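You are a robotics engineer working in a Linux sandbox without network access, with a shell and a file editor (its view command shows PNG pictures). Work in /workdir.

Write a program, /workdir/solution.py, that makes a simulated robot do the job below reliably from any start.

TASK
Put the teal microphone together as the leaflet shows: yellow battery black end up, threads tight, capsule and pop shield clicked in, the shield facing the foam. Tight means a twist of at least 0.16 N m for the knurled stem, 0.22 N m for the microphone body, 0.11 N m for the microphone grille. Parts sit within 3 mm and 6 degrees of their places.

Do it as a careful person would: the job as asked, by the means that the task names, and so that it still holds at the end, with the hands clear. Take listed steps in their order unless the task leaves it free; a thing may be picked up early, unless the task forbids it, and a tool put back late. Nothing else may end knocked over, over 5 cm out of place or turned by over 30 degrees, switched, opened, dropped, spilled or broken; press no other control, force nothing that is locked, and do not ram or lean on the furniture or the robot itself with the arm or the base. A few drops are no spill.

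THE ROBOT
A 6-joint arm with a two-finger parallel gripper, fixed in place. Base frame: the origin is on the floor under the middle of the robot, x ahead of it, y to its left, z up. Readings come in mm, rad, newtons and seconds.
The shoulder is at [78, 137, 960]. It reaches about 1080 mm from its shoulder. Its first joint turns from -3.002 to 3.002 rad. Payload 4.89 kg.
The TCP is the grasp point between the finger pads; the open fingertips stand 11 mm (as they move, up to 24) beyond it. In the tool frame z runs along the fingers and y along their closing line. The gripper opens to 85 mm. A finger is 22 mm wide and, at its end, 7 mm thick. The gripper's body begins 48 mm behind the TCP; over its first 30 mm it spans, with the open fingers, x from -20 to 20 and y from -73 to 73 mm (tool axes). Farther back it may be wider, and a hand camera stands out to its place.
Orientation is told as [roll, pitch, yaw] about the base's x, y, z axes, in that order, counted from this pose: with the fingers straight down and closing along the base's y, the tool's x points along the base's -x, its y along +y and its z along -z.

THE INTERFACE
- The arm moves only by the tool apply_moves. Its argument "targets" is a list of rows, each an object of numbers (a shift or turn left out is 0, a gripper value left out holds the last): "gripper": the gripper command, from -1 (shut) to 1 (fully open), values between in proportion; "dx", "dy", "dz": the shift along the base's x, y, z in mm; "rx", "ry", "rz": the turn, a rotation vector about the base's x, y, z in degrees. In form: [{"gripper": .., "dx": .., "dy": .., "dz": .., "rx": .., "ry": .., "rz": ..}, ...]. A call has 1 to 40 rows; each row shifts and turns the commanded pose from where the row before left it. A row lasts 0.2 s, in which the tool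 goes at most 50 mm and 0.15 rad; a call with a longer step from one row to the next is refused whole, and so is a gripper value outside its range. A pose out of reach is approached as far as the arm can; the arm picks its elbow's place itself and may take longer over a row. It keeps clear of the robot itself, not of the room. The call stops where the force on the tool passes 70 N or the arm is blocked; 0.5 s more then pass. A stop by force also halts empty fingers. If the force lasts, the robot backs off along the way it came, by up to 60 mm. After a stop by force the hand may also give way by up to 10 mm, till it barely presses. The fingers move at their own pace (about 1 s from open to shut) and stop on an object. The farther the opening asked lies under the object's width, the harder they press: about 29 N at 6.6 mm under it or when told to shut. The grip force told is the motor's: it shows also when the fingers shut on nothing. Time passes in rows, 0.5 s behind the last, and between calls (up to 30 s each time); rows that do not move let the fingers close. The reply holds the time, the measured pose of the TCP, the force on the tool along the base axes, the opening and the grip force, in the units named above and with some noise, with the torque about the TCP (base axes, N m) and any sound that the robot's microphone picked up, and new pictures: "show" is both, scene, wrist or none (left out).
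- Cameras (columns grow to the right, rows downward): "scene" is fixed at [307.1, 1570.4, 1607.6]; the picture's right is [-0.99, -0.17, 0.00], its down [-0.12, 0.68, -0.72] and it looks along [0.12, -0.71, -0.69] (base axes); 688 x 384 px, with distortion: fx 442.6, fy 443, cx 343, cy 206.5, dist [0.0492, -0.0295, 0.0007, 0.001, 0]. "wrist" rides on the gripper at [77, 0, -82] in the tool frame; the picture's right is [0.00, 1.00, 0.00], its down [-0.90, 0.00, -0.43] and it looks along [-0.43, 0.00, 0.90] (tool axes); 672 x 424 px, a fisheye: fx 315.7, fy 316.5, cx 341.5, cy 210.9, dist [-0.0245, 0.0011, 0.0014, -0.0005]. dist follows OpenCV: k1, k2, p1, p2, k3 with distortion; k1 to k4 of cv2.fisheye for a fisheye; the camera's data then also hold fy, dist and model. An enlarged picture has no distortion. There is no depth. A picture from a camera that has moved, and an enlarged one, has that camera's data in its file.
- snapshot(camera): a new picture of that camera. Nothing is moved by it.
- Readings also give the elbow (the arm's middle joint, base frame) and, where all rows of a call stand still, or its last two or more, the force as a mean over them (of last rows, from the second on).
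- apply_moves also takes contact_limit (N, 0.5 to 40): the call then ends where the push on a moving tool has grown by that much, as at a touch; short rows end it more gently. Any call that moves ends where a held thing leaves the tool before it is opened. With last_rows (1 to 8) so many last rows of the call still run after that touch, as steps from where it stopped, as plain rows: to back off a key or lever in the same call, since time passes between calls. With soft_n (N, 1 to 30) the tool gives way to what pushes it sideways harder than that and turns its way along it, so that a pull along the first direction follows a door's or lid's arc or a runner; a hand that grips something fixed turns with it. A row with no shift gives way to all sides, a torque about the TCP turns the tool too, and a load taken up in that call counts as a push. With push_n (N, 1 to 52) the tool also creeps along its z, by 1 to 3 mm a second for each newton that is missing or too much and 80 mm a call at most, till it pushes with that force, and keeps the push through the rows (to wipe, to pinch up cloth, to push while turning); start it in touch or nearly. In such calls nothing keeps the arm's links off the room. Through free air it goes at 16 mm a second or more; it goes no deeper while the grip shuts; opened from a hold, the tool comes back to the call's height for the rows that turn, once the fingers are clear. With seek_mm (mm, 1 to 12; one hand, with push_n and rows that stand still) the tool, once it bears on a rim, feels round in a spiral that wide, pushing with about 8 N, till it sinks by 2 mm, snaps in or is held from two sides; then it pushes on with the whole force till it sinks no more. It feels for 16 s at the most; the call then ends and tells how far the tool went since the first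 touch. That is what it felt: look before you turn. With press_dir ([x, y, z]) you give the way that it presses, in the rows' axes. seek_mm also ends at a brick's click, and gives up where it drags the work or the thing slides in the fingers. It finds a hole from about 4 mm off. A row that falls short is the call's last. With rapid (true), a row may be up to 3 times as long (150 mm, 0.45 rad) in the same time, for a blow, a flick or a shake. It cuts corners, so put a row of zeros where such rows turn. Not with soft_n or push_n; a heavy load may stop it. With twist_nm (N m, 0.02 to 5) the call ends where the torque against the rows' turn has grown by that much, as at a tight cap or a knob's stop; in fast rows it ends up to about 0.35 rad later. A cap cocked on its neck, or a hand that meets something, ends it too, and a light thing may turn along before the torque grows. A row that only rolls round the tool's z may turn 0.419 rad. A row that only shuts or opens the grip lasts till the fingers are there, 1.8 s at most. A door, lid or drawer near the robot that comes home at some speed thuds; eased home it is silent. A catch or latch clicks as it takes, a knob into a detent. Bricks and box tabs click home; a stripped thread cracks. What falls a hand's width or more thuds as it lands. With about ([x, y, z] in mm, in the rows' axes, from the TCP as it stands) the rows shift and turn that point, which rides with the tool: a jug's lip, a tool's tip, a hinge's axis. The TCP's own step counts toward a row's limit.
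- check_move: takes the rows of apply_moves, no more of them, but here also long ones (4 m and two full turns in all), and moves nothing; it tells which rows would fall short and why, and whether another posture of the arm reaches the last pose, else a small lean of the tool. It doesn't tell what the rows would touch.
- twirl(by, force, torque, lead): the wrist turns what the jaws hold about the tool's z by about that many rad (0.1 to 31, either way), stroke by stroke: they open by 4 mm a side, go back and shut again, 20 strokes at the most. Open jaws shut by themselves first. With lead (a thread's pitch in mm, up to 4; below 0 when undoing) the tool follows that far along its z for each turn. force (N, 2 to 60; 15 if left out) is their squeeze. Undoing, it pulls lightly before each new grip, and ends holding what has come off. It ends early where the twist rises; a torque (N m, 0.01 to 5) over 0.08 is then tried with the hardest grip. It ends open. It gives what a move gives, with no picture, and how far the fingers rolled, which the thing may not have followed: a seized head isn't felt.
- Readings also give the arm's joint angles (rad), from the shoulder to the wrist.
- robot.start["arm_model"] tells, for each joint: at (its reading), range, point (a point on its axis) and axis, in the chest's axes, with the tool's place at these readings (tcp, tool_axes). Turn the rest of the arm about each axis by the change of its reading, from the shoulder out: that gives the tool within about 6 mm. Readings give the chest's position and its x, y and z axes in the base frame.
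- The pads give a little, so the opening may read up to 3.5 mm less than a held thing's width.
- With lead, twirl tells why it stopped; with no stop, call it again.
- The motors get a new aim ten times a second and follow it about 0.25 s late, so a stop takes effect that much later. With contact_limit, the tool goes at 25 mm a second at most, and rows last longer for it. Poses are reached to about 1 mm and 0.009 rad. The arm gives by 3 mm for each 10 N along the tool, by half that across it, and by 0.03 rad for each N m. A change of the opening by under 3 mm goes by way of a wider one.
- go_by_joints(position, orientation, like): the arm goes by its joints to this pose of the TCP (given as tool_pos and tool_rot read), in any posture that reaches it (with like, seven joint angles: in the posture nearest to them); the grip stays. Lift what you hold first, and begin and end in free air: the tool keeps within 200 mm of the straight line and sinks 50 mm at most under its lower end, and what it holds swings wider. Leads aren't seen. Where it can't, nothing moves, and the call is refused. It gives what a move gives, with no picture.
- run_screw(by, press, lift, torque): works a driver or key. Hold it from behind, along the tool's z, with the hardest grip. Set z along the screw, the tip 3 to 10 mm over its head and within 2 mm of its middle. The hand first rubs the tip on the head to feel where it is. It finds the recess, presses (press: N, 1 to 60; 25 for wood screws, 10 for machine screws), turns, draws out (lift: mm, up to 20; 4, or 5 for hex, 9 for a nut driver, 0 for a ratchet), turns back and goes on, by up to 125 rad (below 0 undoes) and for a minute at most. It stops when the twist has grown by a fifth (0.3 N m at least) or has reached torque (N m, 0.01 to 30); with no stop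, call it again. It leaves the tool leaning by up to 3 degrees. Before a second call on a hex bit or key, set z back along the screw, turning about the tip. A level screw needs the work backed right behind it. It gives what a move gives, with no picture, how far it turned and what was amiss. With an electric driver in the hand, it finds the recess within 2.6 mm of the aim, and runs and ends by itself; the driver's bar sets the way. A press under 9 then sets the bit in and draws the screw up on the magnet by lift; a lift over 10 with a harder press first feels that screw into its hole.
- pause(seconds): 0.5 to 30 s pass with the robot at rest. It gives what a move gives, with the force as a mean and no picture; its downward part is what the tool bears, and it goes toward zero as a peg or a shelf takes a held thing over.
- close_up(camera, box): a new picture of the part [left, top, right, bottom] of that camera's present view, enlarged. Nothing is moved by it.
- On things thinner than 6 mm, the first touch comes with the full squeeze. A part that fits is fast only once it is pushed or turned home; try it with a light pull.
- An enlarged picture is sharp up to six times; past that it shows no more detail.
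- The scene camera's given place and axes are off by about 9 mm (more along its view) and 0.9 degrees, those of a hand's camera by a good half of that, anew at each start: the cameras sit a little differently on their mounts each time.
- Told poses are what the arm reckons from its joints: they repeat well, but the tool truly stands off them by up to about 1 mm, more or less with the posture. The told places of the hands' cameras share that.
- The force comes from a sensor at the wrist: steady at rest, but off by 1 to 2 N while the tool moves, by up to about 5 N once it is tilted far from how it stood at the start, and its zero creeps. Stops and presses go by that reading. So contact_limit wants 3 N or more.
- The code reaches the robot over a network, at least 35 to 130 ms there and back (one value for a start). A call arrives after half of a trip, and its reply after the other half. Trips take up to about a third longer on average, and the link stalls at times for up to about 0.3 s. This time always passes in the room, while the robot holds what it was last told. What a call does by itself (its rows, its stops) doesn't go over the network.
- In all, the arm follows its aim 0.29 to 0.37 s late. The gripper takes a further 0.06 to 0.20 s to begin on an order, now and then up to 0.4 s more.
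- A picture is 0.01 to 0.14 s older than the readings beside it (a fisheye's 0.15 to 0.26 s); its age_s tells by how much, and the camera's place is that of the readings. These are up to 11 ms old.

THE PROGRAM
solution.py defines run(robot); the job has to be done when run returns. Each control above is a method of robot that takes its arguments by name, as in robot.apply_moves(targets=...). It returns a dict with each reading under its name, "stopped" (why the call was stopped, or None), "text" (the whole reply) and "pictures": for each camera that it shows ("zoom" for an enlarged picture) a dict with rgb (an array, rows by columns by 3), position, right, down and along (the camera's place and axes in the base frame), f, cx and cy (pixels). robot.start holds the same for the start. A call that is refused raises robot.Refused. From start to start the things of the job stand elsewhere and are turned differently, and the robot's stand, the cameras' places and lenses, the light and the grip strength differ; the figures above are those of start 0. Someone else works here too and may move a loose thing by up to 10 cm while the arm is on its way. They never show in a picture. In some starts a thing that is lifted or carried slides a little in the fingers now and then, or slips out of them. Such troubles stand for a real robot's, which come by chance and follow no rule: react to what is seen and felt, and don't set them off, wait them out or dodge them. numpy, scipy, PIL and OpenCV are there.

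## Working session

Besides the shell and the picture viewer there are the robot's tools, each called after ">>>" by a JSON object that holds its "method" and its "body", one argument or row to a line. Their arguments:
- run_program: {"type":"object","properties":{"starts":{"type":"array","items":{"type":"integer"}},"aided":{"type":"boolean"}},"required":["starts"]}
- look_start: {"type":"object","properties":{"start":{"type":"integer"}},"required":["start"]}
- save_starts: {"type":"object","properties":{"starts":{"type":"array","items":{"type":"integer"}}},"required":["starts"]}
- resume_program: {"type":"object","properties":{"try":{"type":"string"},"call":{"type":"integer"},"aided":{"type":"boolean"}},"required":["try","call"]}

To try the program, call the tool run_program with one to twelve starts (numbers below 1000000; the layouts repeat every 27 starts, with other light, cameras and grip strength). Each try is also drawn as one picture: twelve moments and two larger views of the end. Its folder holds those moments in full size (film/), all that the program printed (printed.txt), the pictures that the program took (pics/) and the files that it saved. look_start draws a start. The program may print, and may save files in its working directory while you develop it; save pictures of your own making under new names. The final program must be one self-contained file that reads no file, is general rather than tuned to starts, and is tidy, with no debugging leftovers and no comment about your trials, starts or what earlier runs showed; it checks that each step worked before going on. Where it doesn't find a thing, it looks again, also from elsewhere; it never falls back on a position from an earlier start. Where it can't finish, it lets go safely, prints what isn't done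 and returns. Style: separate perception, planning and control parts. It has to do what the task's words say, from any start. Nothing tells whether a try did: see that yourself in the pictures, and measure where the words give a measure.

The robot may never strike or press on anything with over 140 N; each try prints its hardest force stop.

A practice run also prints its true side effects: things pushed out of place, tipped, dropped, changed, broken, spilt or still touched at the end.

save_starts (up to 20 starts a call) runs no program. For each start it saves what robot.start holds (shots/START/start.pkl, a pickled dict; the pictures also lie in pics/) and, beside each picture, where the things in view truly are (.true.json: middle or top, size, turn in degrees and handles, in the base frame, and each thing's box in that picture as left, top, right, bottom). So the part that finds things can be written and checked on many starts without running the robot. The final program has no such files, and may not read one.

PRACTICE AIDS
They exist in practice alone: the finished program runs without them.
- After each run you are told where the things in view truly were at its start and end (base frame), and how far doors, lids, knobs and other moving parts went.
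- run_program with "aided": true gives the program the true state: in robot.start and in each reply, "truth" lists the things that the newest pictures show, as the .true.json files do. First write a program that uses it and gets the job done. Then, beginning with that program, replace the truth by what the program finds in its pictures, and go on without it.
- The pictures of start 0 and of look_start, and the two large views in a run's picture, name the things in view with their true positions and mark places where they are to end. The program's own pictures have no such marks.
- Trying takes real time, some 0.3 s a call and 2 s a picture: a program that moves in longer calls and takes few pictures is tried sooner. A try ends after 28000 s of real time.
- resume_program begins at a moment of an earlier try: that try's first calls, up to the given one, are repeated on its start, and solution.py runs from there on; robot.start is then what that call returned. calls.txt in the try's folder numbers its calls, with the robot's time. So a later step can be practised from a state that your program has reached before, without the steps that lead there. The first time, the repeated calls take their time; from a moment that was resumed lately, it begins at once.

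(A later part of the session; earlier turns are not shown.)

```bash
cd /workdir; cat src/60_job.py; cat dev/spy.py dev/build.sh dev/lg.sh dev/common.py
```

```text
# ======================================================================== the job

class Lost(Trouble):
    """The part is no longer between the fingers."""


class Job:
    """Builds the microphone part by part, and checks each step before it goes on."""
    TIGHTER = 1.6           # threads are tightened to this many times the twist that counts as tight
    HOVER = 22.0            # height over its mouth at which a held part is lined up

    def __init__(self, robot):
        self.arm = Arm(robot)
        self.eyes = Eyes(self.arm)
        self.plan = Planner(Reach(robot.start), self.arm.mount)
        self.bench = None
        self.part = self.held = self.taken_from = None      # what the hand holds, its pose in the tool, its old place

    def run(self):
        self.survey()
        for part in ORDER:
            self.mount(part)
        self.withdraw()

    def mount(self, part):
        for tries_left in (3, 2, 1, 0):
            try:
                self.fetch(part)
                self.insert(part)
                self.let_go(part)
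                if part.thread:
                    self.screw(part)
                self.inspect(part)
                return
            except Trouble as trouble:
                print(f"{part.name}: {trouble}")
                self.put_back()
                if not tries_left:
                    raise

    # ---- moving

    def travel(self, goal, opening=None):
        """Goes to a pose by a free way, and comes to rest there."""
        arm, load = self.arm, self.part and (self.part, self.held)
        width = self.part.width if load else max(opening or 0, arm.opening)
        way = self.plan.space(self.part).route(arm.aim, goal, width, load)
        arrived = arm.follow(way, opening=None if load else opening, rest=2)
        self.check_grip()
        if not arrived:
            raise Trouble(f"the hand was stopped on its way: {arm.stopped}")

    def check_grip(self):
        if self.part and self.arm.opening < 0.55 * self.part.width:
            lost, self.part = self.part, None
            self.bench.loose[lost] = self.arm.pose @ self.held
            raise Lost("it slipped out of the fingers")

    def reach_down(self, grip):
        """The last stretch to a grip, slowly enough to stop at a touch."""
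        if not self.arm.go_exactly(grip, pace=5, contact_limit=6, rest=2):
            self.arm.rise(60)
            raise Trouble("the hand touched something on its way down")

    def withdraw(self):
        point = self.bench.foot.p
        outward = self.plan.reach.outward(point)
        self.travel(self.plan.lookout(point - 200 * heading(outward), 430, outward, 0), MAX_OPENING)

    # ---- finding things

    def look_down(self, point):
        self.travel(self.plan.lookout(point, 430, self.plan.reach.outward(point), -10 * DEG), MAX_OPENING)
        return self.eyes.wide()

    def places_to_look(self):
        """Where the room camera sees parts, then all round in front of the robot."""
        middle = np.r_[self.plan.reach.base[:2], USUAL_DESK]
        yield from work_areas(View(self.arm.robot.start["pictures"]["scene"]), middle)[:3]
        yield from work_areas(View(self.arm.snapshot("scene")), middle)[:2]
        for swing in sorted(np.arange(-120, 121, 30) * DEG, key=abs):
            yield middle + 750 * heading(swing)

    def find_foot(self):
        for point in self.places_to_look():
            view = self.look_down(point)
            for score, place in search([view], FOOT, [Pose(point)], 450, 2):
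                socket = find_socket([view], place)[0]
                if score > 0.3 and view.colour_match(SOCKET, socket, np.zeros((1, 3)))[0] > 0.4:
                    self.eyes.white = view.white
                    return place
        raise Trouble("the microphone's foot is nowhere to be seen")

    def survey(self):
        """Finds the foot, calibrates the wrist camera on it, and maps the parts and whatever else stands about."""
        eyes, plan = self.eyes, self.plan
        foot, pairs, close = self.find_foot(), [], []
        for station in plan.stereo_stations(foot):
            pairs.append([])
            for pose in station:
                self.travel(pose)
                pairs[-1].append(eyes.wide())
        for yaw in (-90 * DEG, 90 * DEG):
            self.travel(plan.lookout(foot.p, 420, plan.reach.outward(foot.p) + yaw, 0))
            close.append(eyes.close(foot.out(FOOT.cloud), 30))
        wide = sum(pairs, [])
        eyes.error, foot = calibrate(wide + close, foot)
        self.bench = bench = plan.bench = Bench(foot, find_socket(close, foot)[0], loose=find_parts(wide[:6:2], foot))
        bench.others = other_things(pairs, bench.things(), bench.desk)
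        for pose in plan.near_views():
            self.travel(pose)
            close.append(eyes.close(foot.out(FOOT.cloud), 8))
        eyes.error, bench.foot = calibrate(close, foot)
        bench.socket = find_socket(close, bench.foot)[0]
        bench.loose = {part: place.shifted(UP * (bench.foot.p - foot.p)) for part, place in bench.loose.items()}

    def keep_track(self):
        """Notes which of the loose parts have been moved since they were last seen."""
        view, bench = self.eyes.wide(), self.bench
        for part, place in list(bench.loose.items()):
            match, seen = view.evidence(part, place, grid(EAST, NORTH, 4, 2))
            if match.max() > 0.2 or seen.mean() < 0.5 or part is SHIELD:
                continue
            for score, there in search([view], part, [place], 120):
                if score > 0.35 and not overlaps(part, there, bench.things()):
                    bench.loose[part] = there
                    break

    def find(self, part):
        """Looks for a part: near where it last was, then from other places all round the foot."""
        bench = self.bench
        outward = self.plan.reach.outward(bench.foot.p)
        last = bench.loose.pop(part, bench.foot)
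        points = [np.r_[last.p[:2], bench.desk]] + [
            bench.foot.p + side * heading(outward + np.pi / 2) + ahead * heading(outward)
            for ahead in (-30, 150, -200) for side in (0, -230, 230)]
        for point in points:
            view = self.look_down(point)
            for score, place in search([view], part, stances(part, point), 300):
                if score > 0.1 and not overlaps(part, place, bench.things()):
                    place = self.eyes.confirm(part, place, 6, bench.things())
                    if place:
                        bench.loose[part] = place
                        return
        raise Trouble("it is nowhere to be seen")

    def check_foot(self, view):
        """Measures the foot in a view; tells whether it is still where it was."""
        bench = self.bench
        view.screens = bench.stack()[1:] + ([(self.part, self.arm.pose @ self.held)] if self.part else [])
        place, share = fit_level([view], FOOT, bench.foot, 5)
        view.screens = []
        if share < 0.5 or apart(place.p, bench.foot.p) > 3:
            return False
        bench.move_foot(place)
        return True

    def follow_foot(self):
        """Finds the foot again after it has been moved."""
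        bench = self.bench
        self.arm.wait(2)
        for side in (0, 120, -120):
            point = bench.foot.p + side * heading(self.plan.reach.outward(bench.foot.p) + np.pi / 2)
            for _, place in search([self.look_down(point)], FOOT, [bench.foot], 150, 1):
                view = self.eyes.close(place.out(FOOT.cloud), 12)
                bench.move_foot(fit_level([view], FOOT, place, 8)[0])
                if self.check_foot(view):
                    bench.socket = find_socket([view], bench.foot)[0]
                    return
        raise Trouble("the foot is nowhere to be seen")

    # ---- taking a part

    def stays(self, part, span, tolerance):
        """Measures a loose part afresh; tells whether it is where it was thought to be."""
        bench = self.bench
        before = bench.loose[part]
        place = self.eyes.confirm(part, before, span, bench.things())
        if place:
            bench.loose[part] = place
        return bool(place) and apart(place.out(part.middle), before.out(part.middle)) < tolerance

    def approach(self, part):
        """Brings the open fingers round a part; tells whether the part stayed put meanwhile."""
        arm, bench = self.arm, self.bench
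        before, grip = bench.loose[part], self.plan.pick(part)
        near = UP * (part.height - part.tips + 22)
        self.travel(grip.shifted(near + UP * 60), self.plan.opening(part))
        self.keep_track()
        if bench.loose[part] is not before:
            return False
        if self.plan.space(part).shaft(grip, arm.opening, 90) < 2:
            raise Trouble("something has been put in the way")
        arm.go(grip.shifted(near), rest=4)
        if not self.stays(part, 10, 7):
            return False
        grip = grip.shifted(bench.loose[part].out(UP * part.tips) - before.out(UP * part.tips))
        arm.go(grip.shifted(near), rest=1)
        self.reach_down(grip)
        if part is SHIELD or self.stays(part, 4, 2.5):
            return True
        arm.go(grip.shifted(near))
        return False

    def fetch(self, part):
        arm, bench = self.arm, self.bench
        for _ in range(5):
            if part not in bench.loose:
                self.find(part)
            if self.approach(part):
                break
            arm.wait(2)
            self.find(part)
        else:
            raise Trouble("it does not stay where it is seen")
        arm.set_opening(0)
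        if not -4 < arm.opening - part.width < 3:
            arm.set_opening(self.plan.opening(part))
            arm.rise(part.height)
            raise Trouble("the fingers did not close on it")
        place = bench.loose.pop(part)
        across = arm.pose.R[:, 1]
        centred = place.shifted(across * ((arm.pose.p - place.out(UP * part.tips)) @ across))
        self.part, self.held, self.taken_from = part, arm.pose.inverse() @ centred, place
        arm.rise(45, pace=15)
        self.check_grip()

    def put_back(self):
        """Sets whatever the hand holds down where it came from, and lifts the open hand clear."""
        arm, part = self.arm, self.part
        if part:
            try:
                place = Pose(self.taken_from.p, self.taken_from.R if part is SHIELD else np.eye(3))
                grip = self.taken_from @ self.held.inverse()
                self.travel(grip.shifted(UP * 45))
                self.measure_held()
                grip = aligned(arm.pose, part, self.held, place)
                arm.go_exactly(grip.shifted(UP * 25))
                arm.go(grip.shifted(-UP * 12), pace=2, contact_limit=4)
                self.bench.loose[part] = Pose(np.r_[(arm.pose @ self.held).p[:2], place.p[2]], place.R)
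            except Lost:
                pass
            self.part = None
        arm.set_opening(min(MAX_OPENING, max(arm.opening, part.width if part else 0) + 12))
        arm.rise(max(0.0, min(70.0, self.bench.desk + 300 - arm.aim.p[2])), pace=15)

    # ---- mounting it

    def measure_held(self, *also):
        """Measures how the part sits in the fingers, in a view that also shows the given points."""
        arm, part = self.arm, self.part
        place = arm.pose @ self.held
        view = self.eyes.close(np.vstack([place.out(part.cloud), *also]), 8)
        place, share = fit_held(view, part, place)
        if not self.eyes.convincing(view, part, place, share):
            raise Trouble("it is not to be seen in the fingers")
        self.held = arm.pose.inverse() @ place
        return view

    def height_held(self):
        """How far the held part's underside is above the desk."""
        return (self.arm.pose @ self.held).p[2] - self.bench.desk

    def line_up(self, part):
        """Brings the held part over its mouth; gives the tool's pose that has it at its seat."""
        arm, bench = self.arm, self.bench
        for _ in range(3):
            room, pose = self.plan.setting(part, self.held)
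            if room < 1:
                raise Trouble("there is no room for the hand at the microphone")
            self.travel(pose.shifted(UP * (part.mouth + self.HOVER - part.seat - part.thread)))
            arm.wait(0.5)
            view = self.measure_held(bench.foot.out(FOOT.cloud))
            if self.check_foot(view):
                return aligned(arm.pose, part, self.held, bench.seat(part))
            self.follow_foot()
        raise Trouble("the foot does not stay where it is seen")

    def deepest(self, part, seated):
        """How far over its seat a part can be brought while it is held."""
        if part is not BATTERY:
            return part.thread
        corners = seated.out(np.array([[x, 0, fingertip(part.width)] for x in (-11, 11)]))
        return self.bench.seat(BODY).p[2] + BODY.height + 2.5 - corners[:, 2].min()

    def lower(self, part, seated):
        """Lowers a lined-up part onto the microphone, feeling for the way in; tells whether it went in."""
        arm = self.arm
        stop, mouth = self.deepest(part, seated), part.mouth - part.seat
        sounds = []

        def short():
            sounds.append(arm.heard)
            self.check_grip()
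            return self.height_held() - part.seat - stop

        arm.go_exactly(seated.shifted(UP * (mouth + 11)), pace=8)
        arm.go_exactly(seated.shifted(UP * (mouth + 3)), pace=4)
        beyond = 0 if part is BATTERY else 5
        free = arm.go_exactly(seated.shifted(UP * (stop - beyond)), pace=2.0 if mouth - stop > 16 else 1.2, contact_limit=4)
        if short() < -3.5 and free:
            return False
        if short() > 2.2 and not (part.clicks and short() < 4) and part is not BATTERY:
            arm.press(8, seek_mm=4)
        if part.clicks and not any(sounds) and short() < 5:
            arm.press(16, rows=8)
        return short() < 2.5

    def insert(self, part):
        for _ in range(3):
            seated = self.line_up(part)
            if self.lower(part, seated):
                return
            self.arm.rise(part.mouth + self.HOVER - self.height_held(), pace=8)
        raise Trouble("it does not go in")

    def let_go(self, part):
        """Leaves a part on the microphone, a threaded one with a first bit of a turn."""
        arm, bench = self.arm, self.bench
        if part.thread:
            axis = bench.foot.p
            arm.follow([arm.aim.turned(-UP * angle, axis).shifted(-UP * angle) for angle in np.arange(1, 9) * 5 * DEG],
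                       twist_nm=0.1)
        self.part = None
        bench.mounted.append(part)
        arm.set_opening(self.plan.release(part))
        arm.rise(bench.seat(part, part.thread).p[2] + part.height + 20 - arm.aim.p[2] + 24, pace=15, rest=2)

    def screw(self, part):
        """Runs a part down its thread in long strokes with a light grip, then tightens it."""
        arm, stroke = self.arm, self.plan.stroke(part)
        self.travel(stroke[0].shifted(UP * (part.height - part.tips + 25)), self.plan.release(part))
        self.reach_down(stroke[0])
        yaw, turned = self.plan.reach.yaw, 0.0
        while turned < 12 * np.pi:
            arm.set_opening(part.width - 2.5)
            through = arm.follow([pose.shifted(-UP * 0.05 * i) for i, pose in enumerate(stroke)], twist_nm=0.07)
            turned += yaw(stroke[0]) - yaw(arm.pose)
            self.stroke_back(part, stroke)
            if not through:
                tight = self.tighten(part, stroke)
                if tight:
                    arm.set_opening(self.plan.release(part))
                    arm.rise(part.height - part.tips + 22, pace=15, rest=2)
                    return
                self.stroke_back(part, stroke)
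        raise Trouble("its thread does not get tight")

    def stroke_back(self, part, stroke):
        arm, yaw = self.arm, self.plan.reach.yaw
        arm.set_opening(self.plan.release(part))
        back = [pose for pose in stroke[::-1] if yaw(pose) > yaw(arm.pose) - 2 * DEG] or stroke[:1]
        arm.go_exactly(back[0])
        arm.follow(back[1:], rest=2)

    def tighten(self, part, stroke):
        """Turns on in small steps with the full grip; tells whether the twist rose to that of a tight thread."""
        arm, axis = self.arm, self.bench.foot.p
        zero, peak = arm.twist(axis), 0.0
        arm.set_opening(0)
        for step in range(min(30, 3 * (len(stroke) - 1))):
            arm.go(arm.aim.turned(-UP * 2.5 * DEG, axis), rest=2)
            twist = arm.twist(axis) - zero
            peak = max(peak, twist)
            if twist > self.TIGHTER * part.twist:
                return True
            if step >= 7 and peak < 0.06:
                return False
        return peak > 1.25 * part.twist

    def inspect(self, part):
        """Checks in a picture that a part sits at its seat."""
        bench = self.bench
        seat = bench.seat(part)
        view = self.eyes.close(seat.out(part.cloud), 15)
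        view.screens = [thing for thing in bench.stack() if thing[0] is not part]
        shift, _ = best_shift([view], part, seat, np.outer(np.arange(-6, 20, 0.5), UP))
        place, share = fit_pose([view], part, seat.shifted(shift), [0.1 * EAST, 0.1 * NORTH, 3 * UP])
        if share < 0.4 or abs(place.p[2] - seat.p[2]) > 2.5:
            print(f"{part.name} sits {place.p[2] - seat.p[2]:.1f} mm over its seat, share {share:.2f}")


def run(robot):
    job = Job(robot)
    try:
        job.run()
        print("The microphone is assembled.")
    except Trouble as trouble:
        mounted = job.bench.mounted if job.bench else []
        print(f"Stopped: {trouble}. Not mounted: {', '.join(part.name for part in ORDER if part not in mounted)}.")


# ---- development wrapper
import pickle, time, traceback
NAMES={'round microphone foot':FOOT,'knurled stem':STEM,'shock mount':MOUNT,'microphone body':BODY,'yellow battery':BATTERY,'microphone capsule':CAPSULE,'microphone grille':GRILLE,'foam cover':FOAM,'pop shield':SHIELD}
INV={v:k for k,v in NAMES.items()}
np.set_printoptions(suppress=True,linewidth=200)
LOG=open('log.txt','w')
def log(*a): print(*a,file=LOG,flush=True)
class Spy:
    def __init__(s,robot): s.r=robot; s.start=robot.start; s.T={}; s.Refused=robot.Refused; s.n=0; s.clock=0; s.rec=[]; s.note(robot.start)
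    def note(s,r):
        s.last=r; s.clock=r.get('clock',s.clock)
        for t in r.get('truth') or []: s.T[t['name']]=t
        return r
    def __getattr__(s,k):
        def call(**kw):
            r=s.note(getattr(s.r,k)(**kw)); s.n+=1
            if k=='apply_moves':
                T=kw['targets']; heard=[l for l in r['text'].splitlines() if l.startswith('heard')]
                log('    #%d t%.0f rows%d'%(s.n,s.clock,len(T)),{a:b for a,b in kw.items() if a not in('targets','press_dir')} or '','g%.0f'%((T[0]['gripper']+1)*42.5) if 'gripper' in T[0] else '',r['tool_pos'],'yaw%.1f'%(r['tool_rot'][2]/DEG),'F',r['contact_force'],'tz',r['torque'][2],'w',r['grip_width'],r['finger_force'],r['stopped'] or '',heard or '')
            elif r.get('pictures'):
                log('    #%d %s'%(s.n,k))
                if KEEP: pickle.dump(dict(pic=list(r['pictures'].values())[0],tool=(JOB.arm.pose.p,JOB.arm.pose.R),w=JOB.arm.opening,truth=dict(s.T),tag=k,err=(JOB.eyes.error.p,JOB.eyes.error.R),white=JOB.eyes.white),open('p%03d.pkl'%s.n,'wb'))
            return r
        return call
KEEP=True
def terr(part,place):
    t=SPY.T.get(INV.get(part))
    if place is None: return None
    return '%s lean %.1f'%(place.p.round(1),place.lean/DEG)+(' err %s tilt %s'%((place.out(part.middle*(1.2 if part is FOOT else 1))-t['centre']).round(1),t['tilt']) if t else '')
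def trace(cls,name,after=None):
    f=getattr(cls,name)
    def g(self,*a,**k):
        log('>',name,*[x.name for x in a if isinstance(x,Part)],'#%d'%SPY.n); t=time.process_time()
        r=f(self,*a,**k)
        if after: log('<',name,after(self,r,*a),'cpu %.0f'%(time.process_time()-t))
        return r
    setattr(cls,name,g)
def state(j):
    b=j.bench; P=lambda p:(p.p,p.R)
    return dict(foot=P(b.foot),socket=P(b.socket),others=b.others,loose={k.name:P(v) for k,v in b.loose.items()},mounted=[p.name for p in b.mounted],err=P(j.eyes.error),white=j.eyes.white,aim=P(j.arm.aim),start={k:v for k,v in SPY.start.items()})
_mount=Job.mount
def mount(self,part):
    pickle.dump(state(self),open('state_%s.pkl'%part.name.split()[-1],'wb')); log('=====',part.name,'#%d t%.0f'%(SPY.n,SPY.clock)); return _mount(self,part)
Job.mount=mount
trace(Job,'survey',lambda j,r:'\n'+'\n'.join('   %s %s'%(p.name,terr(p,q)) for p,q in j.bench.things())+'\n others %d cam %s %s'%(len(j.bench.others),j.eyes.error.p.round(1),Rotation.from_matrix(j.eyes.error.R).as_rotvec(degrees=True).round(2)))
trace(Eyes,'confirm',lambda e,r,part,*a:terr(part,r))
trace(Job,'measure_held',lambda j,r,*a:(terr(j.part,j.arm.pose@j.held),'held',j.held.p.round(1)))
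trace(Job,'check_foot',lambda j,r,*a:(r,terr(FOOT,j.bench.foot)))
trace(Job,'lower',lambda j,r,*a:(r,'h %.1f'%j.height_held()))
trace(Job,'tighten',lambda j,r,*a:r)
trace(Job,'inspect',lambda j,r,part:SPY.T.get(INV[part]))
trace(Planner,'pick',lambda p,r,part:'tilt %.0f yaw %.0f room %.0f'%(180-r.lean/DEG,p.reach.yaw(r)/DEG,p.space(part).shaft(r,p.opening(part),100)))
trace(Planner,'stroke',lambda p,r,part:'tilt %.0f yaw %.0f..%.0f'%(180-r[0].lean/DEG,p.reach.yaw(r[0])/DEG,p.reach.yaw(r[-1])/DEG))
for n in('find','follow_foot','put_back','let_go','screw','keep_track'): trace(Job,n)
_conv=Eyes.convincing
def conv(view,part,place,share):
    z=np.zeros((1,3)); log('  ?',part.name,'share %.2f colour %.2f ev %.2f'%(share,view.colour_match(part,place,z)[0],view.evidence(part,place,z)[0][0])); return _conv(view,part,place,share)
Eyes.convincing=staticmethod(conv)
_fp=fit_pose
def fit_pose(views,part,place,shifts,*a,**k):
    r=_fp(views,part,place,shifts,*a,**k)
    if np.allclose(shifts[-1],3*UP): log('  seat',part.name,(r[0].p-JOB.bench.seat(part).p).round(1),'share %.2f'%r[1])
    return r
_init=Job.__init__
def init(self,robot):
    global JOB; JOB=self; _init(self,robot)
Job.__init__=init
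_print=print
def print(*a,**k):
    _print(*a,**k)
    if 'file' not in k: _print('!!',*a,file=LOG,flush=True)
_run=run
def run(robot):
    global SPY; SPY=Spy(robot)
    try: _run(SPY)
    except Exception: print(traceback.format_exc())
    print('clock %.0f calls %d cpu %.0f'%(SPY.clock,SPY.n,time.process_time()))
#!/bin/bash
cd /workdir; cat src/*.py > solution.py; [ "$1" = final ] || cat dev/spy.py >> solution.py
[ -n "$2" ] && cat "$2" >> solution.py
python3 -m pyflakes solution.py 2>/dev/null | grep -v redefinition; python3 -c "import ast;ast.parse(open('solution.py').read())"; wc -l solution.py
#!/bin/bash
# usage: lg.sh run from to [all]
sed -n "/$2/,/$3/p" /workdir/runs/$1/log.txt | { [ "$4" = all ] && cat || grep -v '^    #.*rows[0-9]* *\[' ; } | grep -v -e '^> ' -e 'close_up$' -e 'snapshot$' | sed -E "s/ cpu [0-9]+//; s/stopped in row ([0-9]+): the force on the tool changed.*the measured pose/TOUCH\1/; s/; the commanded pose is now the measured pose//; s/'name.*'centre'//; s/'size.*'yaw'//; s/  +/ /g; s/'//g" | cut -c1-${W:-170}
import sys,pickle,glob,os,time
sys.path.insert(0,'/workdir/dev')
from grid import grid as montage
exec(''.join(open(f).read() for f in sorted(glob.glob('/workdir/src/[1-5]*.py'))))
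NAMES={'round microphone foot':FOOT,'knurled stem':STEM,'shock mount':MOUNT,'microphone body':BODY,'yellow battery':BATTERY,'microphone capsule':CAPSULE,'microphone grille':GRILLE,'foam cover':FOAM,'pop shield':SHIELD}
INV={v:k for k,v in NAMES.items()}; BYN={p.name:p for p in INV}
SETS=sorted(glob.glob('/workdir/runs/00[89]_*/data.pkl'))
def load(f): return pickle.load(open(f,'rb'))
def sid(f): return f.split('start')[-1].split('/')[0]
def tplace(d,part):
    t=d['truth'][INV[part]]; return Pose(np.array(t['centre'])-UP*t['size'][2]/2,turn(UP*t['yaw']*DEG))
def mkview(d,err=None,white=None):
    v=View(d['pic'],(Pose(*d['tool']),d['w']) if d['tag']!='scene' else None,white); v.camera=v.told@err if err else v.told; v.rgb=d['pic']['rgb']; return v
def draw(v,part,place,im=None,col=(0,255,0)):
    im=np.ascontiguousarray(np.uint8(255*(v.rgb/255)**.7)[:,:,::-1]) if im is None else im
    pts,n=v.outline(part,place); P=place.out(pts); s=v.shows(P)
    for u,ok in zip(v.pixels(P),s): cv2.circle(im,tuple(np.int32(u*16)),20,col if ok else (0,0,255),-1,cv2.LINE_AA,4)
    return im
def cal(f):
    e=pickle.load(open(f'/workdir/dev/cal{sid(f)}.pkl','rb')); return Pose(*e[:2]),e[2]
np.set_printoptions(suppress=True,linewidth=200)
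```

```bash
cd /workdir; W=200 dev/lg.sh 010_start7 '> survey' 'ZZZ' | head -150; cat runs/010_start7/printed.txt; ls runs/010_start7 | head -80
```

```text
 #1 t9 rows15 g85 [527.3, 604.5, 1096.1] yaw52.4 F [-0.2, 0.4, -0.9] tz 0.02 w 85.1 0.1 
< survey 
 foot [518.3 565.5 763.4] lean 0.0 err [0.3 0.5 3.4] tilt 0
 socket [557.2 600. 783.4] lean 0.0
 foam cover [395.6 714.3 763.4] lean 0.0 err [ 1.6 -0.7 3.4] tilt 0
 shock mount [610.2 435.7 763.4] lean 0.0 err [2.2 0.7 3.4] tilt 0
 grille [457.6 464.2 763.4] lean 0.0 err [3.6 0.2 3.4] tilt 0
 capsule [660. 301.4 763.4] lean 0.0 err [4. 0.4 3.6] tilt 0
 body [293.9 638.1 763.4] lean 0.0 err [1.9 0.1 3.2] tilt 0
 battery [579.6 379.8 763.4] lean 0.0 err [ 4.6 -0.2 3.2] tilt 0
 pop shield [748.7 411.1 770.5] lean 1.3 err [2.8 1.3 5.6] tilt 3
 knurled stem [368.1 625.9 763.4] lean 0.0 err [1.1 1.9 3.3] tilt 0
 others 15271 cam [ 1.2 -3.4 0.1] [-0.01 -0.65 0.09]
===== knurled stem #40 t92
< pick tilt 0 yaw 24 room 22
 #41 t99 rows15 g43 [367.5, 625.1, 922.8] yaw24.1 F [-0.1, 0.6, -0.4] tz 0.0 w 43.1 0.0 
 ? knurled stem share 0.97 colour 1.00 ev 0.65
< confirm [367.2 624.7 763.4] lean 0.0 err [0.2 0.7 3.3] tilt 0
 #46 t107 rows15 {contact_limit: 6} [368.3, 624.0, 802.0] yaw23.7 F [-0.3, 0.4, 0.1] tz 0.01 w 43.1 0.2 
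 ? knurled stem share 0.90 colour 0.91 ev 0.60
< confirm [367.6 624.9 763.4] lean 0.0 err [0.6 0.9 3.3] tilt 0
 #48 t108 rows1 g0 [368.3, 624.1, 802.0] yaw23.7 F [-0.6, 0.7, 0.0] tz 0.01 w 24.9 43.9 
 ? knurled stem share 0.90 colour 0.76 ev 0.54
< measure_held ([519.4 566.1 814.9] lean 0.1 err [0.4 1.1 2.8] tilt 0, held, array([-0.4, 0.4, 39. ]))
< check_foot (True, [518.4 565.8 763.4] lean 0.0 err [0.4 0.8 3.4] tilt 0)
 #55 t119 rows12 {contact_limit: 4} [518.4, 565.4, 826.6] yaw50.8 F [-0.2, 0.9, -0.7] tz 0.02 w 24.9 43.7 stopped in row 10: the force on the tool changed by as much as was asked; the commanded pose n
< lower (np.True_, h 24.1)
 #56 t121 rows8 {twist_nm: 0.1} [518.7, 565.0, 826.4] yaw10.8 F [2.3, -0.5, -1.4] tz 0.05 w 24.9 44.1 
 #57 t123 rows1 g37 [517.7, 565.0, 826.5] yaw10.8 F [-0.3, 0.2, 0.1] tz 0.01 w 36.9 0.0 
< stroke tilt 0 yaw 203..-109
 #59 t132 rows27 g37 [517.6, 565.0, 888.5] yaw-156.8 F [-0.3, 0.4, -0.8] tz -0.01 w 36.9 0.1 
 #60 t136 rows15 {contact_limit: 6} [519.3, 566.3, 824.1] yaw-156.8 F [-0.1, 0.2, 0.2] tz 0.02 w 36.9 0.1 
 #61 t137 rows1 g22 [519.7, 565.7, 824.3] yaw-156.8 F [0.3, -1.8, 0.2] tz 0.01 w 24.9 7.5 
 #62 t150 rows40 {twist_nm: 0.07} [518.2, 565.7, 821.6] yaw-108.8 F [-3.1, -3.3, -0.1] tz 0.02 w 24.3 6.9 
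 #63 t151 rows1 g37 [518.2, 565.7, 821.6] yaw-108.9 F [-0.8, 0.6, -0.2] tz 0.0 w 37.2 0.0 
 #67 t163 rows1 g22 [519.8, 566.0, 824.6] yaw-157.1 F [0.7, -2.2, -0.4] tz -0.01 w 24.9 9.4 
 #68 t176 rows40 {twist_nm: 0.07} [518.1, 565.5, 822.6] yaw-109.2 F [-2.4, -3.9, 0.5] tz 0.03 w 24.3 8.6 
 #69 t178 rows1 g37 [518.1, 565.5, 822.6] yaw-109.2 F [-0.2, 0.2, -0.3] tz 0.01 w 37.2 0.0 
 #73 t190 rows1 g22 [520.1, 566.2, 824.1] yaw-157.0 F [0.2, -2.0, 0.3] tz 0.0 w 24.9 9.1 
 #74 t204 rows40 {twist_nm: 0.07} [518.4, 565.7, 821.9] yaw-108.9 F [-4.9, -3.6, 1.1] tz 0.03 w 24.3 9.0 
 #75 t206 rows1 g37 [518.4, 565.7, 821.9] yaw-109.0 F [-0.2, 0.1, -0.1] tz 0.0 w 37.2 0.0 
 #79 t218 rows1 g22 [520.4, 566.4, 824.5] yaw-156.9 F [0.6, -2.1, 0.1] tz 0.0 w 24.9 9.5 
 #80 t222 rows40 {twist_nm: 0.07} [518.6, 565.1, 824.2] yaw126.5 F [-1.6, 0.1, 0.1] tz -0.08 w 24.3 9.4 stopped in row 12: the torque grew by the amount asked; the commanded pose is now the measured o
 #81 t224 rows1 g37 [519.7, 564.9, 824.3] yaw127.5 F [-0.3, 0.4, -0.3] tz 0.0 w 37.2 0.0 
 #84 t230 rows1 g0 [517.4, 565.0, 823.6] yaw-157.0 F [-0.3, 0.3, -0.1] tz 0.0 w 24.9 43.7 
< tighten True
 #92 t240 rows1 g37 [517.4, 565.2, 823.5] yaw-174.5 F [-0.5, 0.1, 0.2] tz 0.0 w 36.9 0.2 
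 seat knurled stem [-0. -0.2 0.5] share 0.98
< inspect {: [518.0, 565.0, 807.0], : -58.0, tilt: 0, foot_top_z: [780.0, 834.0]}
===== shock mount #94 t243
< pick tilt 0 yaw 22 room 23
 #95 t250 rows24 g76 [610.7, 435.2, 887.3] yaw22.3 F [-0.3, 0.3, 0.1] tz -0.01 w 75.6 0.0 
 ? shock mount share 0.96 colour 0.84 ev 0.68
< confirm [608.4 435.4 763.4] lean 0.0 err [0.4 0.4 3.4] tilt 0
 #100 t257 rows11 {contact_limit: 6} [608.6, 435.1, 786.6] yaw22.3 F [-0.5, -0.1, 0.7] tz 0.02 w 75.6 0.0 
 ? shock mount share 0.95 colour 0.80 ev 0.65
< confirm [608.4 435.2 763.4] lean 0.0 err [0.4 0.2 3.4] tilt 0
 #102 t260 rows1 g0 [608.7, 435.0, 786.8] yaw22.3 F [-0.3, -0.5, 0.7] tz 0.01 w 57.2 42.7 
 ? shock mount share 0.85 colour 0.78 ev 0.59
< measure_held ([517.8 565.6 858.7] lean 0.2 err [-0.2 0.6 3.7] tilt 0, held, array([ 0.3, 0.5, 23.3]))
< check_foot (True, [517.9 565.9 763.4] lean 0.0 err [-0.1 0.9 3.4] tilt 0)
 #109 t272 rows19 {contact_limit: 4} [517.9, 565.6, 846.9] yaw50.8 F [-0.2, -0.1, 0.7] tz 0.01 w 57.2 42.5 stopped in row 18: the force on the tool changed by as much as was asked; the commanded pose 
< lower (np.True_, h 60.2)
 #110 t274 rows1 g70 [517.9, 565.6, 846.9] yaw50.8 F [-0.8, -0.2, 0.3] tz 0.02 w 70.9 0.0 
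 seat shock mount [ 0.1 -0.2 0. ] share 0.96
< inspect {: [518.0, 565.0, 831.0], : 90.0, tilt: 0, foot_top_z: [820.0, 842.0]}
===== body #112 t275
< pick tilt 0 yaw 70 room 22
 #113 t281 rows11 g60 [293.5, 638.3, 949.7] yaw70.1 F [-0.4, 0.4, 0.4] tz 0.0 w 60.0 0.0 
 ? body share 0.94 colour 0.65 ev 0.59
< confirm [291.7 638.4 763.4] lean 0.0 err [-0.3 0.4 3.2] tilt 0
 #118 t288 rows16 {contact_limit: 6} [291.9, 638.8, 824.8] yaw70.1 F [-0.5, 0.5, 0.0] tz 0.02 w 60.0 0.1 
 ? body share 0.89 colour 0.75 ev 0.62
< confirm [291.4 638.3 763.4] lean 0.0 err [-0.6 0.3 3.2] tilt 0
 #120 t291 rows1 g0 [292.1, 638.7, 823.9] yaw70.1 F [-1.0, 0.2, 0.3] tz 0.0 w 42.0 42.7 
 ? body share 0.88 colour 0.70 ev 0.62
< measure_held ([517.3 566. 859. ] lean 0.2 err [ 0.3 -0.1 2.8] tilt 0, held, array([ 1. , 0.4, 60.9]))
< check_foot (True, [518.1 565.7 763.4] lean 0.0 err [0.1 0.7 3.4] tilt 0)
 #127 t302 rows12 {contact_limit: 4} [518.5, 566.2, 892.9] yaw51.1 F [-0.9, 0.9, -2.4] tz 0.01 w 41.6 42.8 stopped in row 10: the force on the tool changed by as much as was asked; the commanded pose 
< lower (np.True_, h 68.5)
 #128 t305 rows8 {twist_nm: 0.1} [518.9, 565.8, 892.8] yaw11.3 F [-0.4, -0.3, -0.2] tz 0.05 w 41.6 42.5 
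 #129 t306 rows1 g54 [518.9, 565.8, 892.8] yaw11.3 F [-1.0, 0.0, -0.4] tz 0.02 w 54.3 0.0 
< stroke tilt 0 yaw 203..-109
 #131 t315 rows27 g54 [518.6, 565.5, 959.2] yaw-156.7 F [-0.8, 0.5, -0.7] tz 0.0 w 54.3 0.0 
 #132 t319 rows16 {contact_limit: 6} [518.9, 565.6, 890.5] yaw-157.3 F [-0.9, 0.2, 0.1] tz 0.02 w 54.0 0.0 
 #133 t321 rows1 g40 [518.9, 565.5, 890.7] yaw-157.3 F [-0.4, 0.0, 0.4] tz 0.01 w 41.6 9.5 
 #134 t335 rows40 {twist_nm: 0.07} [518.2, 565.7, 889.5] yaw-109.2 F [-0.9, -0.2, 2.6] tz 0.05 w 41.6 9.7 
 #135 t336 rows1 g54 [518.1, 565.8, 888.4] yaw-109.3 F [-0.9, 0.1, -0.1] tz 0.02 w 54.3 0.2 
 #139 t348 rows1 g40 [518.6, 565.6, 890.8] yaw-156.9 F [-1.0, -0.2, -0.3] tz 0.0 w 41.2 7.4 
 #140 t349 rows40 {twist_nm: 0.07} [518.7, 565.5, 890.8] yaw-169.3 F [-0.4, 0.3, -0.4] tz -0.01 w 40.5 4.3 stopped in row 4: the held thing left the tool; the commanded pose is now the measured one 
 #141 t351 rows1 g54 [518.7, 565.5, 890.8] yaw-168.8 F [-0.8, 0.0, -0.1] tz 0.01 w 54.3 0.0 
 #144 t355 rows1 g0 [518.1, 565.4, 890.7] yaw-156.9 F [-0.8, 0.2, 0.0] tz 0.0 w 42.0 43.0 
< tighten False
 #153 t367 rows1 g54 [518.1, 565.4, 890.6] yaw-176.7 F [-0.5, 0.2, -0.5] tz 0.01 w 54.3 0.0 
 #156 t371 rows1 g40 [518.1, 565.8, 890.7] yaw-157.3 F [0.5, -2.0, 0.0] tz 0.0 w 40.9 5.6 
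 #157 t380 rows40 {twist_nm: 0.07} [518.2, 565.8, 889.8] yaw40.8 F [-0.4, -0.2, -1.0] tz -0.03 w 40.5 5.0 stopped in row 23: the torque grew by the amount asked; the commanded pose is now the measured
 #158 t381 rows1 g54 [518.2, 565.8, 889.8] yaw41.1 F [-1.0, 0.1, 0.0] tz 0.01 w 54.3 0.0 
 #161 t389 rows1 g0 [518.2, 565.6, 890.9] yaw-156.9 F [-0.8, 0.2, -0.1] tz 0.01 w 42.0 42.3 
< tighten False
 #170 t401 rows1 g54 [518.2, 565.5, 890.8] yaw-176.7 F [-0.8, 0.0, -0.4] tz 0.01 w 54.3 0.1 
 #173 t405 rows1 g40 [518.2, 565.4, 890.9] yaw-157.2 F [-0.4, -0.6, -0.4] tz 0.0 w 40.9 5.9 
 #174 t420 rows40 {twist_nm: 0.07} [518.2, 565.5, 889.5] yaw-109.2 F [-0.8, -0.4, 2.4] tz 0.04 w 40.5 5.3 
 #175 t421 rows1 g54 [518.0, 565.4, 889.0] yaw-109.2 F [-1.1, 0.1, -0.7] tz 0.0 w 54.3 0.0 
 #179 t433 rows1 g40 [517.9, 565.5, 890.1] yaw-156.9 F [-0.4, -0.7, -0.4] tz 0.0 w 42.0 9.1 
 #180 t444 rows40 {twist_nm: 0.07} [518.1, 565.5, 889.3] yaw-18.3 F [-1.7, -0.9, -0.5] tz -0.1 w 40.5 5.1 stopped in row 30: the torque grew by the amount asked; the commanded pose is now the measured
 #181 t445 rows1 g54 [518.2, 565.5, 889.3] yaw-17.7 F [-0.7, 0.2, -0.4] tz 0.01 w 54.3 0.1 
 #184 t455 rows1 g0 [518.2, 565.5, 890.3] yaw-157.0 F [-1.1, -0.1, -0.3] tz 0.0 w 42.0 42.5 
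< tighten True
 #197 t472 rows1 g54 [518.1, 565.4, 890.2] yaw173.0 F [-1.0, -0.3, -0.6] tz 0.0 w 54.0 0.0 
 seat body [-0.1 -0.3 0.4] share 0.89
< inspect {: [518.0, 565.0, 865.0], : -21.0, tilt: 0, foot_top_z: [824.0, 906.0]}
===== battery #199 t474
< pick tilt 0 yaw 36 room 39
 #200 t482 rows22 g32 [579.9, 380.3, 919.2] yaw36.3 F [-1.2, -0.5, -0.2] tz 0.01 w 31.9 0.2 
 ? battery share 0.97 colour 0.98 ev 0.86
< confirm [575.5 380.5 763.4] lean 0.0 err [0.5 0.5 3.2] tilt 0
 #205 t488 rows11 {contact_limit: 6} [575.6, 379.7, 817.4] yaw36.0 F [-1.1, -0.4, -0.3] tz 0.01 w 31.9 0.0 
 ? battery share 0.99 colour 0.97 ev 0.81
< confirm [575.8 380.7 763.4] lean 0.0 err [0.8 0.7 3.2] tilt 0
 #207 t490 rows1 g0 [575.6, 379.8, 817.5] yaw36.0 F [-1.0, -0.1, 0.2] tz 0.0 w 14.1 44.0 
 ? battery share 0.93 colour 0.94 ev 0.67
< measure_held ([517.7 565.2 925.9] lean 0.3 err [-0.4 0.3 3.7] tilt 0, held, array([-0.4, 0.5, 53.8]))
< check_foot (True, [518.2 566. 763.4] lean 0.0 err [0.2 1. 3.4] tilt 0)
 #214 t502 rows13 {contact_limit: 4} [518.6, 565.2, 936.6] yaw50.9 F [-1.0, -0.2, 0.0] tz 0.01 w 14.1 44.1 
< lower (np.True_, h 119.3)
 #215 t504 rows1 g26 [518.7, 565.2, 936.3] yaw50.9 F [-1.1, -0.6, -0.3] tz 0.01 w 26.0 0.1 
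 seat battery [-0.4 0.3 10.3] share 0.97
!! battery sits 10.3 mm over its seat, share 0.97
< inspect {: [518.0, 566.0, 884.0], : 177.0, tilt: 0, foot_top_z: [859.0, 909.0]}
===== capsule #217 t506
< pick tilt 0 yaw 27 room 36
 #218 t511 rows13 g48 [659.7, 301.1, 905.2] yaw26.8 F [-1.0, -0.4, -0.3] tz 0.01 w 48.1 0.2 
 ? capsule share 0.99 colour 0.98 ev 0.87
< confirm [656.6 302.1 763.4] lean 0.0 err [0.6 1.1 3.6] tilt 0
 #223 t518 rows11 {contact_limit: 6} [656.3, 301.9, 799.8] yaw26.8 F [-0.7, -0.5, 0.2] tz 0.0 w 48.1 0.0 
 ? capsule share 0.93 colour 1.00 ev 0.82
< confirm [656.4 301.6 763.4] lean 0.0 err [0.4 0.6 3.6] tilt 0
 #225 t519 rows1 g0 [656.3, 301.9, 800.0] yaw26.4 F [-1.2, -0.7, 0.6] tz 0.0 w 30.0 43.9 
 ? capsule share 0.89 colour 0.86 ev 0.72
< measure_held ([517.6 565.5 930.4] lean 0.4 err [-0.5 0.6 3.6] tilt 0, held, array([-0.3, 0.4, 36.4]))
< check_foot (True, [518.1 565.9 763.4] lean 0.0 err [0.1 0.9 3.4] tilt 0)
 #232 t532 rows13 {contact_limit: 4} [518.2, 565.2, 939.1] yaw50.6 F [-2.7, -0.4, -1.8] tz -0.01 w 30.0 43.4 stopped in row 12: the force on the tool changed by as much as was asked; the commanded pos
< lower (np.True_, h 139.2)
 #233 t533 rows1 g42 [519.1, 565.4, 939.9] yaw50.7 F [-0.8, -0.4, -0.3] tz 0.01 w 42.4 0.0 
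 seat capsule [ 0.1 -0.1 0.5] share 0.99
< inspect {: [518.0, 565.0, 916.0], : -169.0, tilt: 0, foot_top_z: [899.0, 933.0]}
===== grille #235 t535
< pick tilt 0 yaw 49 room 39
 #236 t540 rows8 g60 [458.3, 464.1, 919.0] yaw49.8 F [-1.1, -0.2, -0.2] tz 0.02 w 60.4 0.0 
 ? grille share 0.99 colour 0.93 ev 0.77
battery sits 10.3 mm over its seat, share 0.97
pop shield: there is no free way for the hand
pop shield: there is no free way for the hand
pop shield: there is no free way for the hand
pop shield: there is no free way for the hand
Stopped: there is no free way for the hand. Not mounted: pop shield.
clock 842 calls 381 cpu 134
calls.txt
film
film.png
log.txt
p002.pkl
p004.pkl
p006.pkl
p008.pkl
p010.pkl
p012.pkl
p014.pkl
p016.pkl
p018.pkl
p020.pkl
p022.pkl
p024.pkl
p026.pkl
p028.pkl
p030.pkl
p032.pkl
p034.pkl
p036.pkl
p038.pkl
p040.pkl
p042.pkl
p044.pkl
p047.pkl
p052.pkl
p094.pkl
p096.pkl
p098.pkl
p101.pkl
p106.pkl
p112.pkl
p114.pkl
p116.pkl
p119.pkl
p124.pkl
p199.pkl
p201.pkl
p203.pkl
p206.pkl
p211.pkl
p217.pkl
p219.pkl
p221.pkl
p224.pkl
p229.pkl
p235.pkl
p237.pkl
p239.pkl
p242.pkl
p247.pkl
p291.pkl
p293.pkl
p295.pkl
p298.pkl
p303.pkl
p309.pkl
p311.pkl
p313.pkl
p319.pkl
p325.pkl
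p327.pkl
p333.pkl
p339.pkl
p341.pkl
p344.pkl
p345.pkl
p347.pkl
p349.pkl
p355.pkl
p361.pkl
p363.pkl
p366.pkl
p367.pkl
p369.pkl
p371.pkl
p377.pkl
pics
```

```bash
cd /workdir; W=200 dev/lg.sh 010_start2 '> survey' 'ZZZ' | tail -40; cat runs/010_start2/printed.txt; ls shots; ls start0/pics; cat start0/pics/*true* 2>/dev/null | head -60
```

```text
 #73 t205 rows1 g22 [399.1, 684.0, 820.6] yaw-144.3 F [0.0, 0.2, 0.1] tz 0.01 w 25.0 6.7 
 #74 t218 rows40 {twist_nm: 0.07} [399.4, 684.1, 819.4] yaw-96.4 F [0.6, 0.0, 0.0] tz 0.04 w 25.0 6.7 
 #75 t220 rows1 g37 [399.4, 684.1, 819.4] yaw-96.4 F [0.5, 0.4, 0.2] tz 0.01 w 36.8 0.0 
 #79 t231 rows1 g22 [399.3, 684.0, 820.5] yaw-144.1 F [0.3, 0.5, 0.0] tz 0.01 w 25.0 7.1 
 #80 t235 rows40 {twist_nm: 0.07} [399.1, 683.8, 820.3] yaw121.3 F [0.2, -0.1, 0.1] tz -0.04 w 24.3 6.8 stopped in row 14: the torque grew by the amount asked; the commanded pose is now the measured o
 #81 t237 rows1 g37 [399.1, 683.8, 820.3] yaw121.4 F [0.0, 0.1, -0.4] tz 0.01 w 37.1 0.1 
 #84 t243 rows1 g0 [399.3, 683.8, 821.0] yaw-144.4 F [1.0, -1.1, 0.1] tz 0.03 w 25.0 24.0 
< tighten True
 #93 t255 rows1 g37 [399.3, 683.7, 820.9] yaw-164.3 F [0.3, 0.3, -0.2] tz 0.02 w 36.8 0.0 
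 seat knurled stem [ 0. -0.3 0.3] share 0.94
< inspect {: [399.0, 684.0, 807.0], : -39.0, tilt: 0, foot_top_z: [780.0, 834.0]}
===== shock mount #95 t257
< pick tilt 0 yaw 52 room 22
 #96 t266 rows21 g76 [518.1, 587.8, 884.4] yaw52.3 F [-0.1, 0.6, -0.2] tz 0.02 w 76.2 0.1 
 ? shock mount share 0.96 colour 0.86 ev 0.72
< confirm [517.8 588.3 760.5] lean 0.0 err [-0.2 0.3 0.5] tilt 0
 #101 t272 rows11 {contact_limit: 6} [517.7, 588.9, 785.0] yaw51.8 F [0.5, -0.2, -0.4] tz 0.02 w 76.2 0.1 
 ? shock mount share 0.95 colour 0.80 ev 0.64
< confirm [517.9 588.3 760.5] lean 0.0 err [-0.1 0.3 0.5] tilt 0
 #103 t275 rows1 g0 [517.7, 588.8, 785.2] yaw51.8 F [0.3, -0.3, -0.6] tz 0.01 w 57.6 24.0 
 ? shock mount share 0.93 colour 0.79 ev 0.62
< measure_held ([399.2 685. 856.9] lean 0.3 err [-0.8 0.1 0.9] tilt 0, held, array([ 0.1, -0. , 24.7]))
< check_foot (True, [398.9 683.8 760.5] lean 0.0 err [-0.1 -0.2 0.5] tilt 0)
 #110 t288 rows19 {contact_limit: 4} [399.5, 684.2, 845.3] yaw63.3 F [0.1, 0.4, 0.2] tz 0.01 w 57.6 23.6 stopped in row 18: the force on the tool changed by as much as was asked; the commanded pose no
< lower (np.True_, h 60.1)
 #111 t289 rows1 g70 [399.5, 684.1, 845.3] yaw63.3 F [-0.1, -0.2, -0.5] tz 0.03 w 70.7 0.1 
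 seat shock mount [0.3 0.2 0. ] share 0.96
< inspect {: [400.0, 684.0, 831.0], : -33.0, tilt: 0, foot_top_z: [820.0, 842.0]}
===== body #113 t291
< pick tilt 15 yaw 6 room 2
 #114 t297 rows13 g60 [232.4, 833.5, 948.4] yaw6.7 F [0.4, 0.0, 0.2] tz 0.02 w 60.8 0.1 
 ? body share 0.96 colour 0.71 ev 0.62
< confirm [231. 833.4 760.5] lean 0.0 err [0. 0.4 0.3] tilt 0
 #119 t305 rows16 {contact_limit: 6} [233.4, 833.5, 824.3] yaw6.2 F [0.4, -0.5, 0.5] tz -0.01 w 60.8 0.0 
 ? body share 0.99 colour 0.60 ev 0.52
< confirm [231.4 833.7 760.5] lean 0.0 err [0.4 0.7 0.3] tilt 0
 #121 t308 rows1 g0 [233.4, 833.5, 824.4] yaw6.3 F [0.3, -0.4, 0.4] tz -0.01 w 41.6 23.8 
!! body: there is no free way for the hand
!! Stopped: there is no free way for the hand. Not mounted: body, battery, capsule, grille, foam cover, pop shield.
!! clock 309 calls 122
body: there is no free way for the hand
Stopped: there is no free way for the hand. Not mounted: body, battery, capsule, grille, foam cover, pop shield.
clock 309 calls 122 cpu 106
0
1
10
11
12
13
2
3
4
5
6
7
8
9
000_scene.json
000_scene.png
000_wrist.json
000_wrist.png
```

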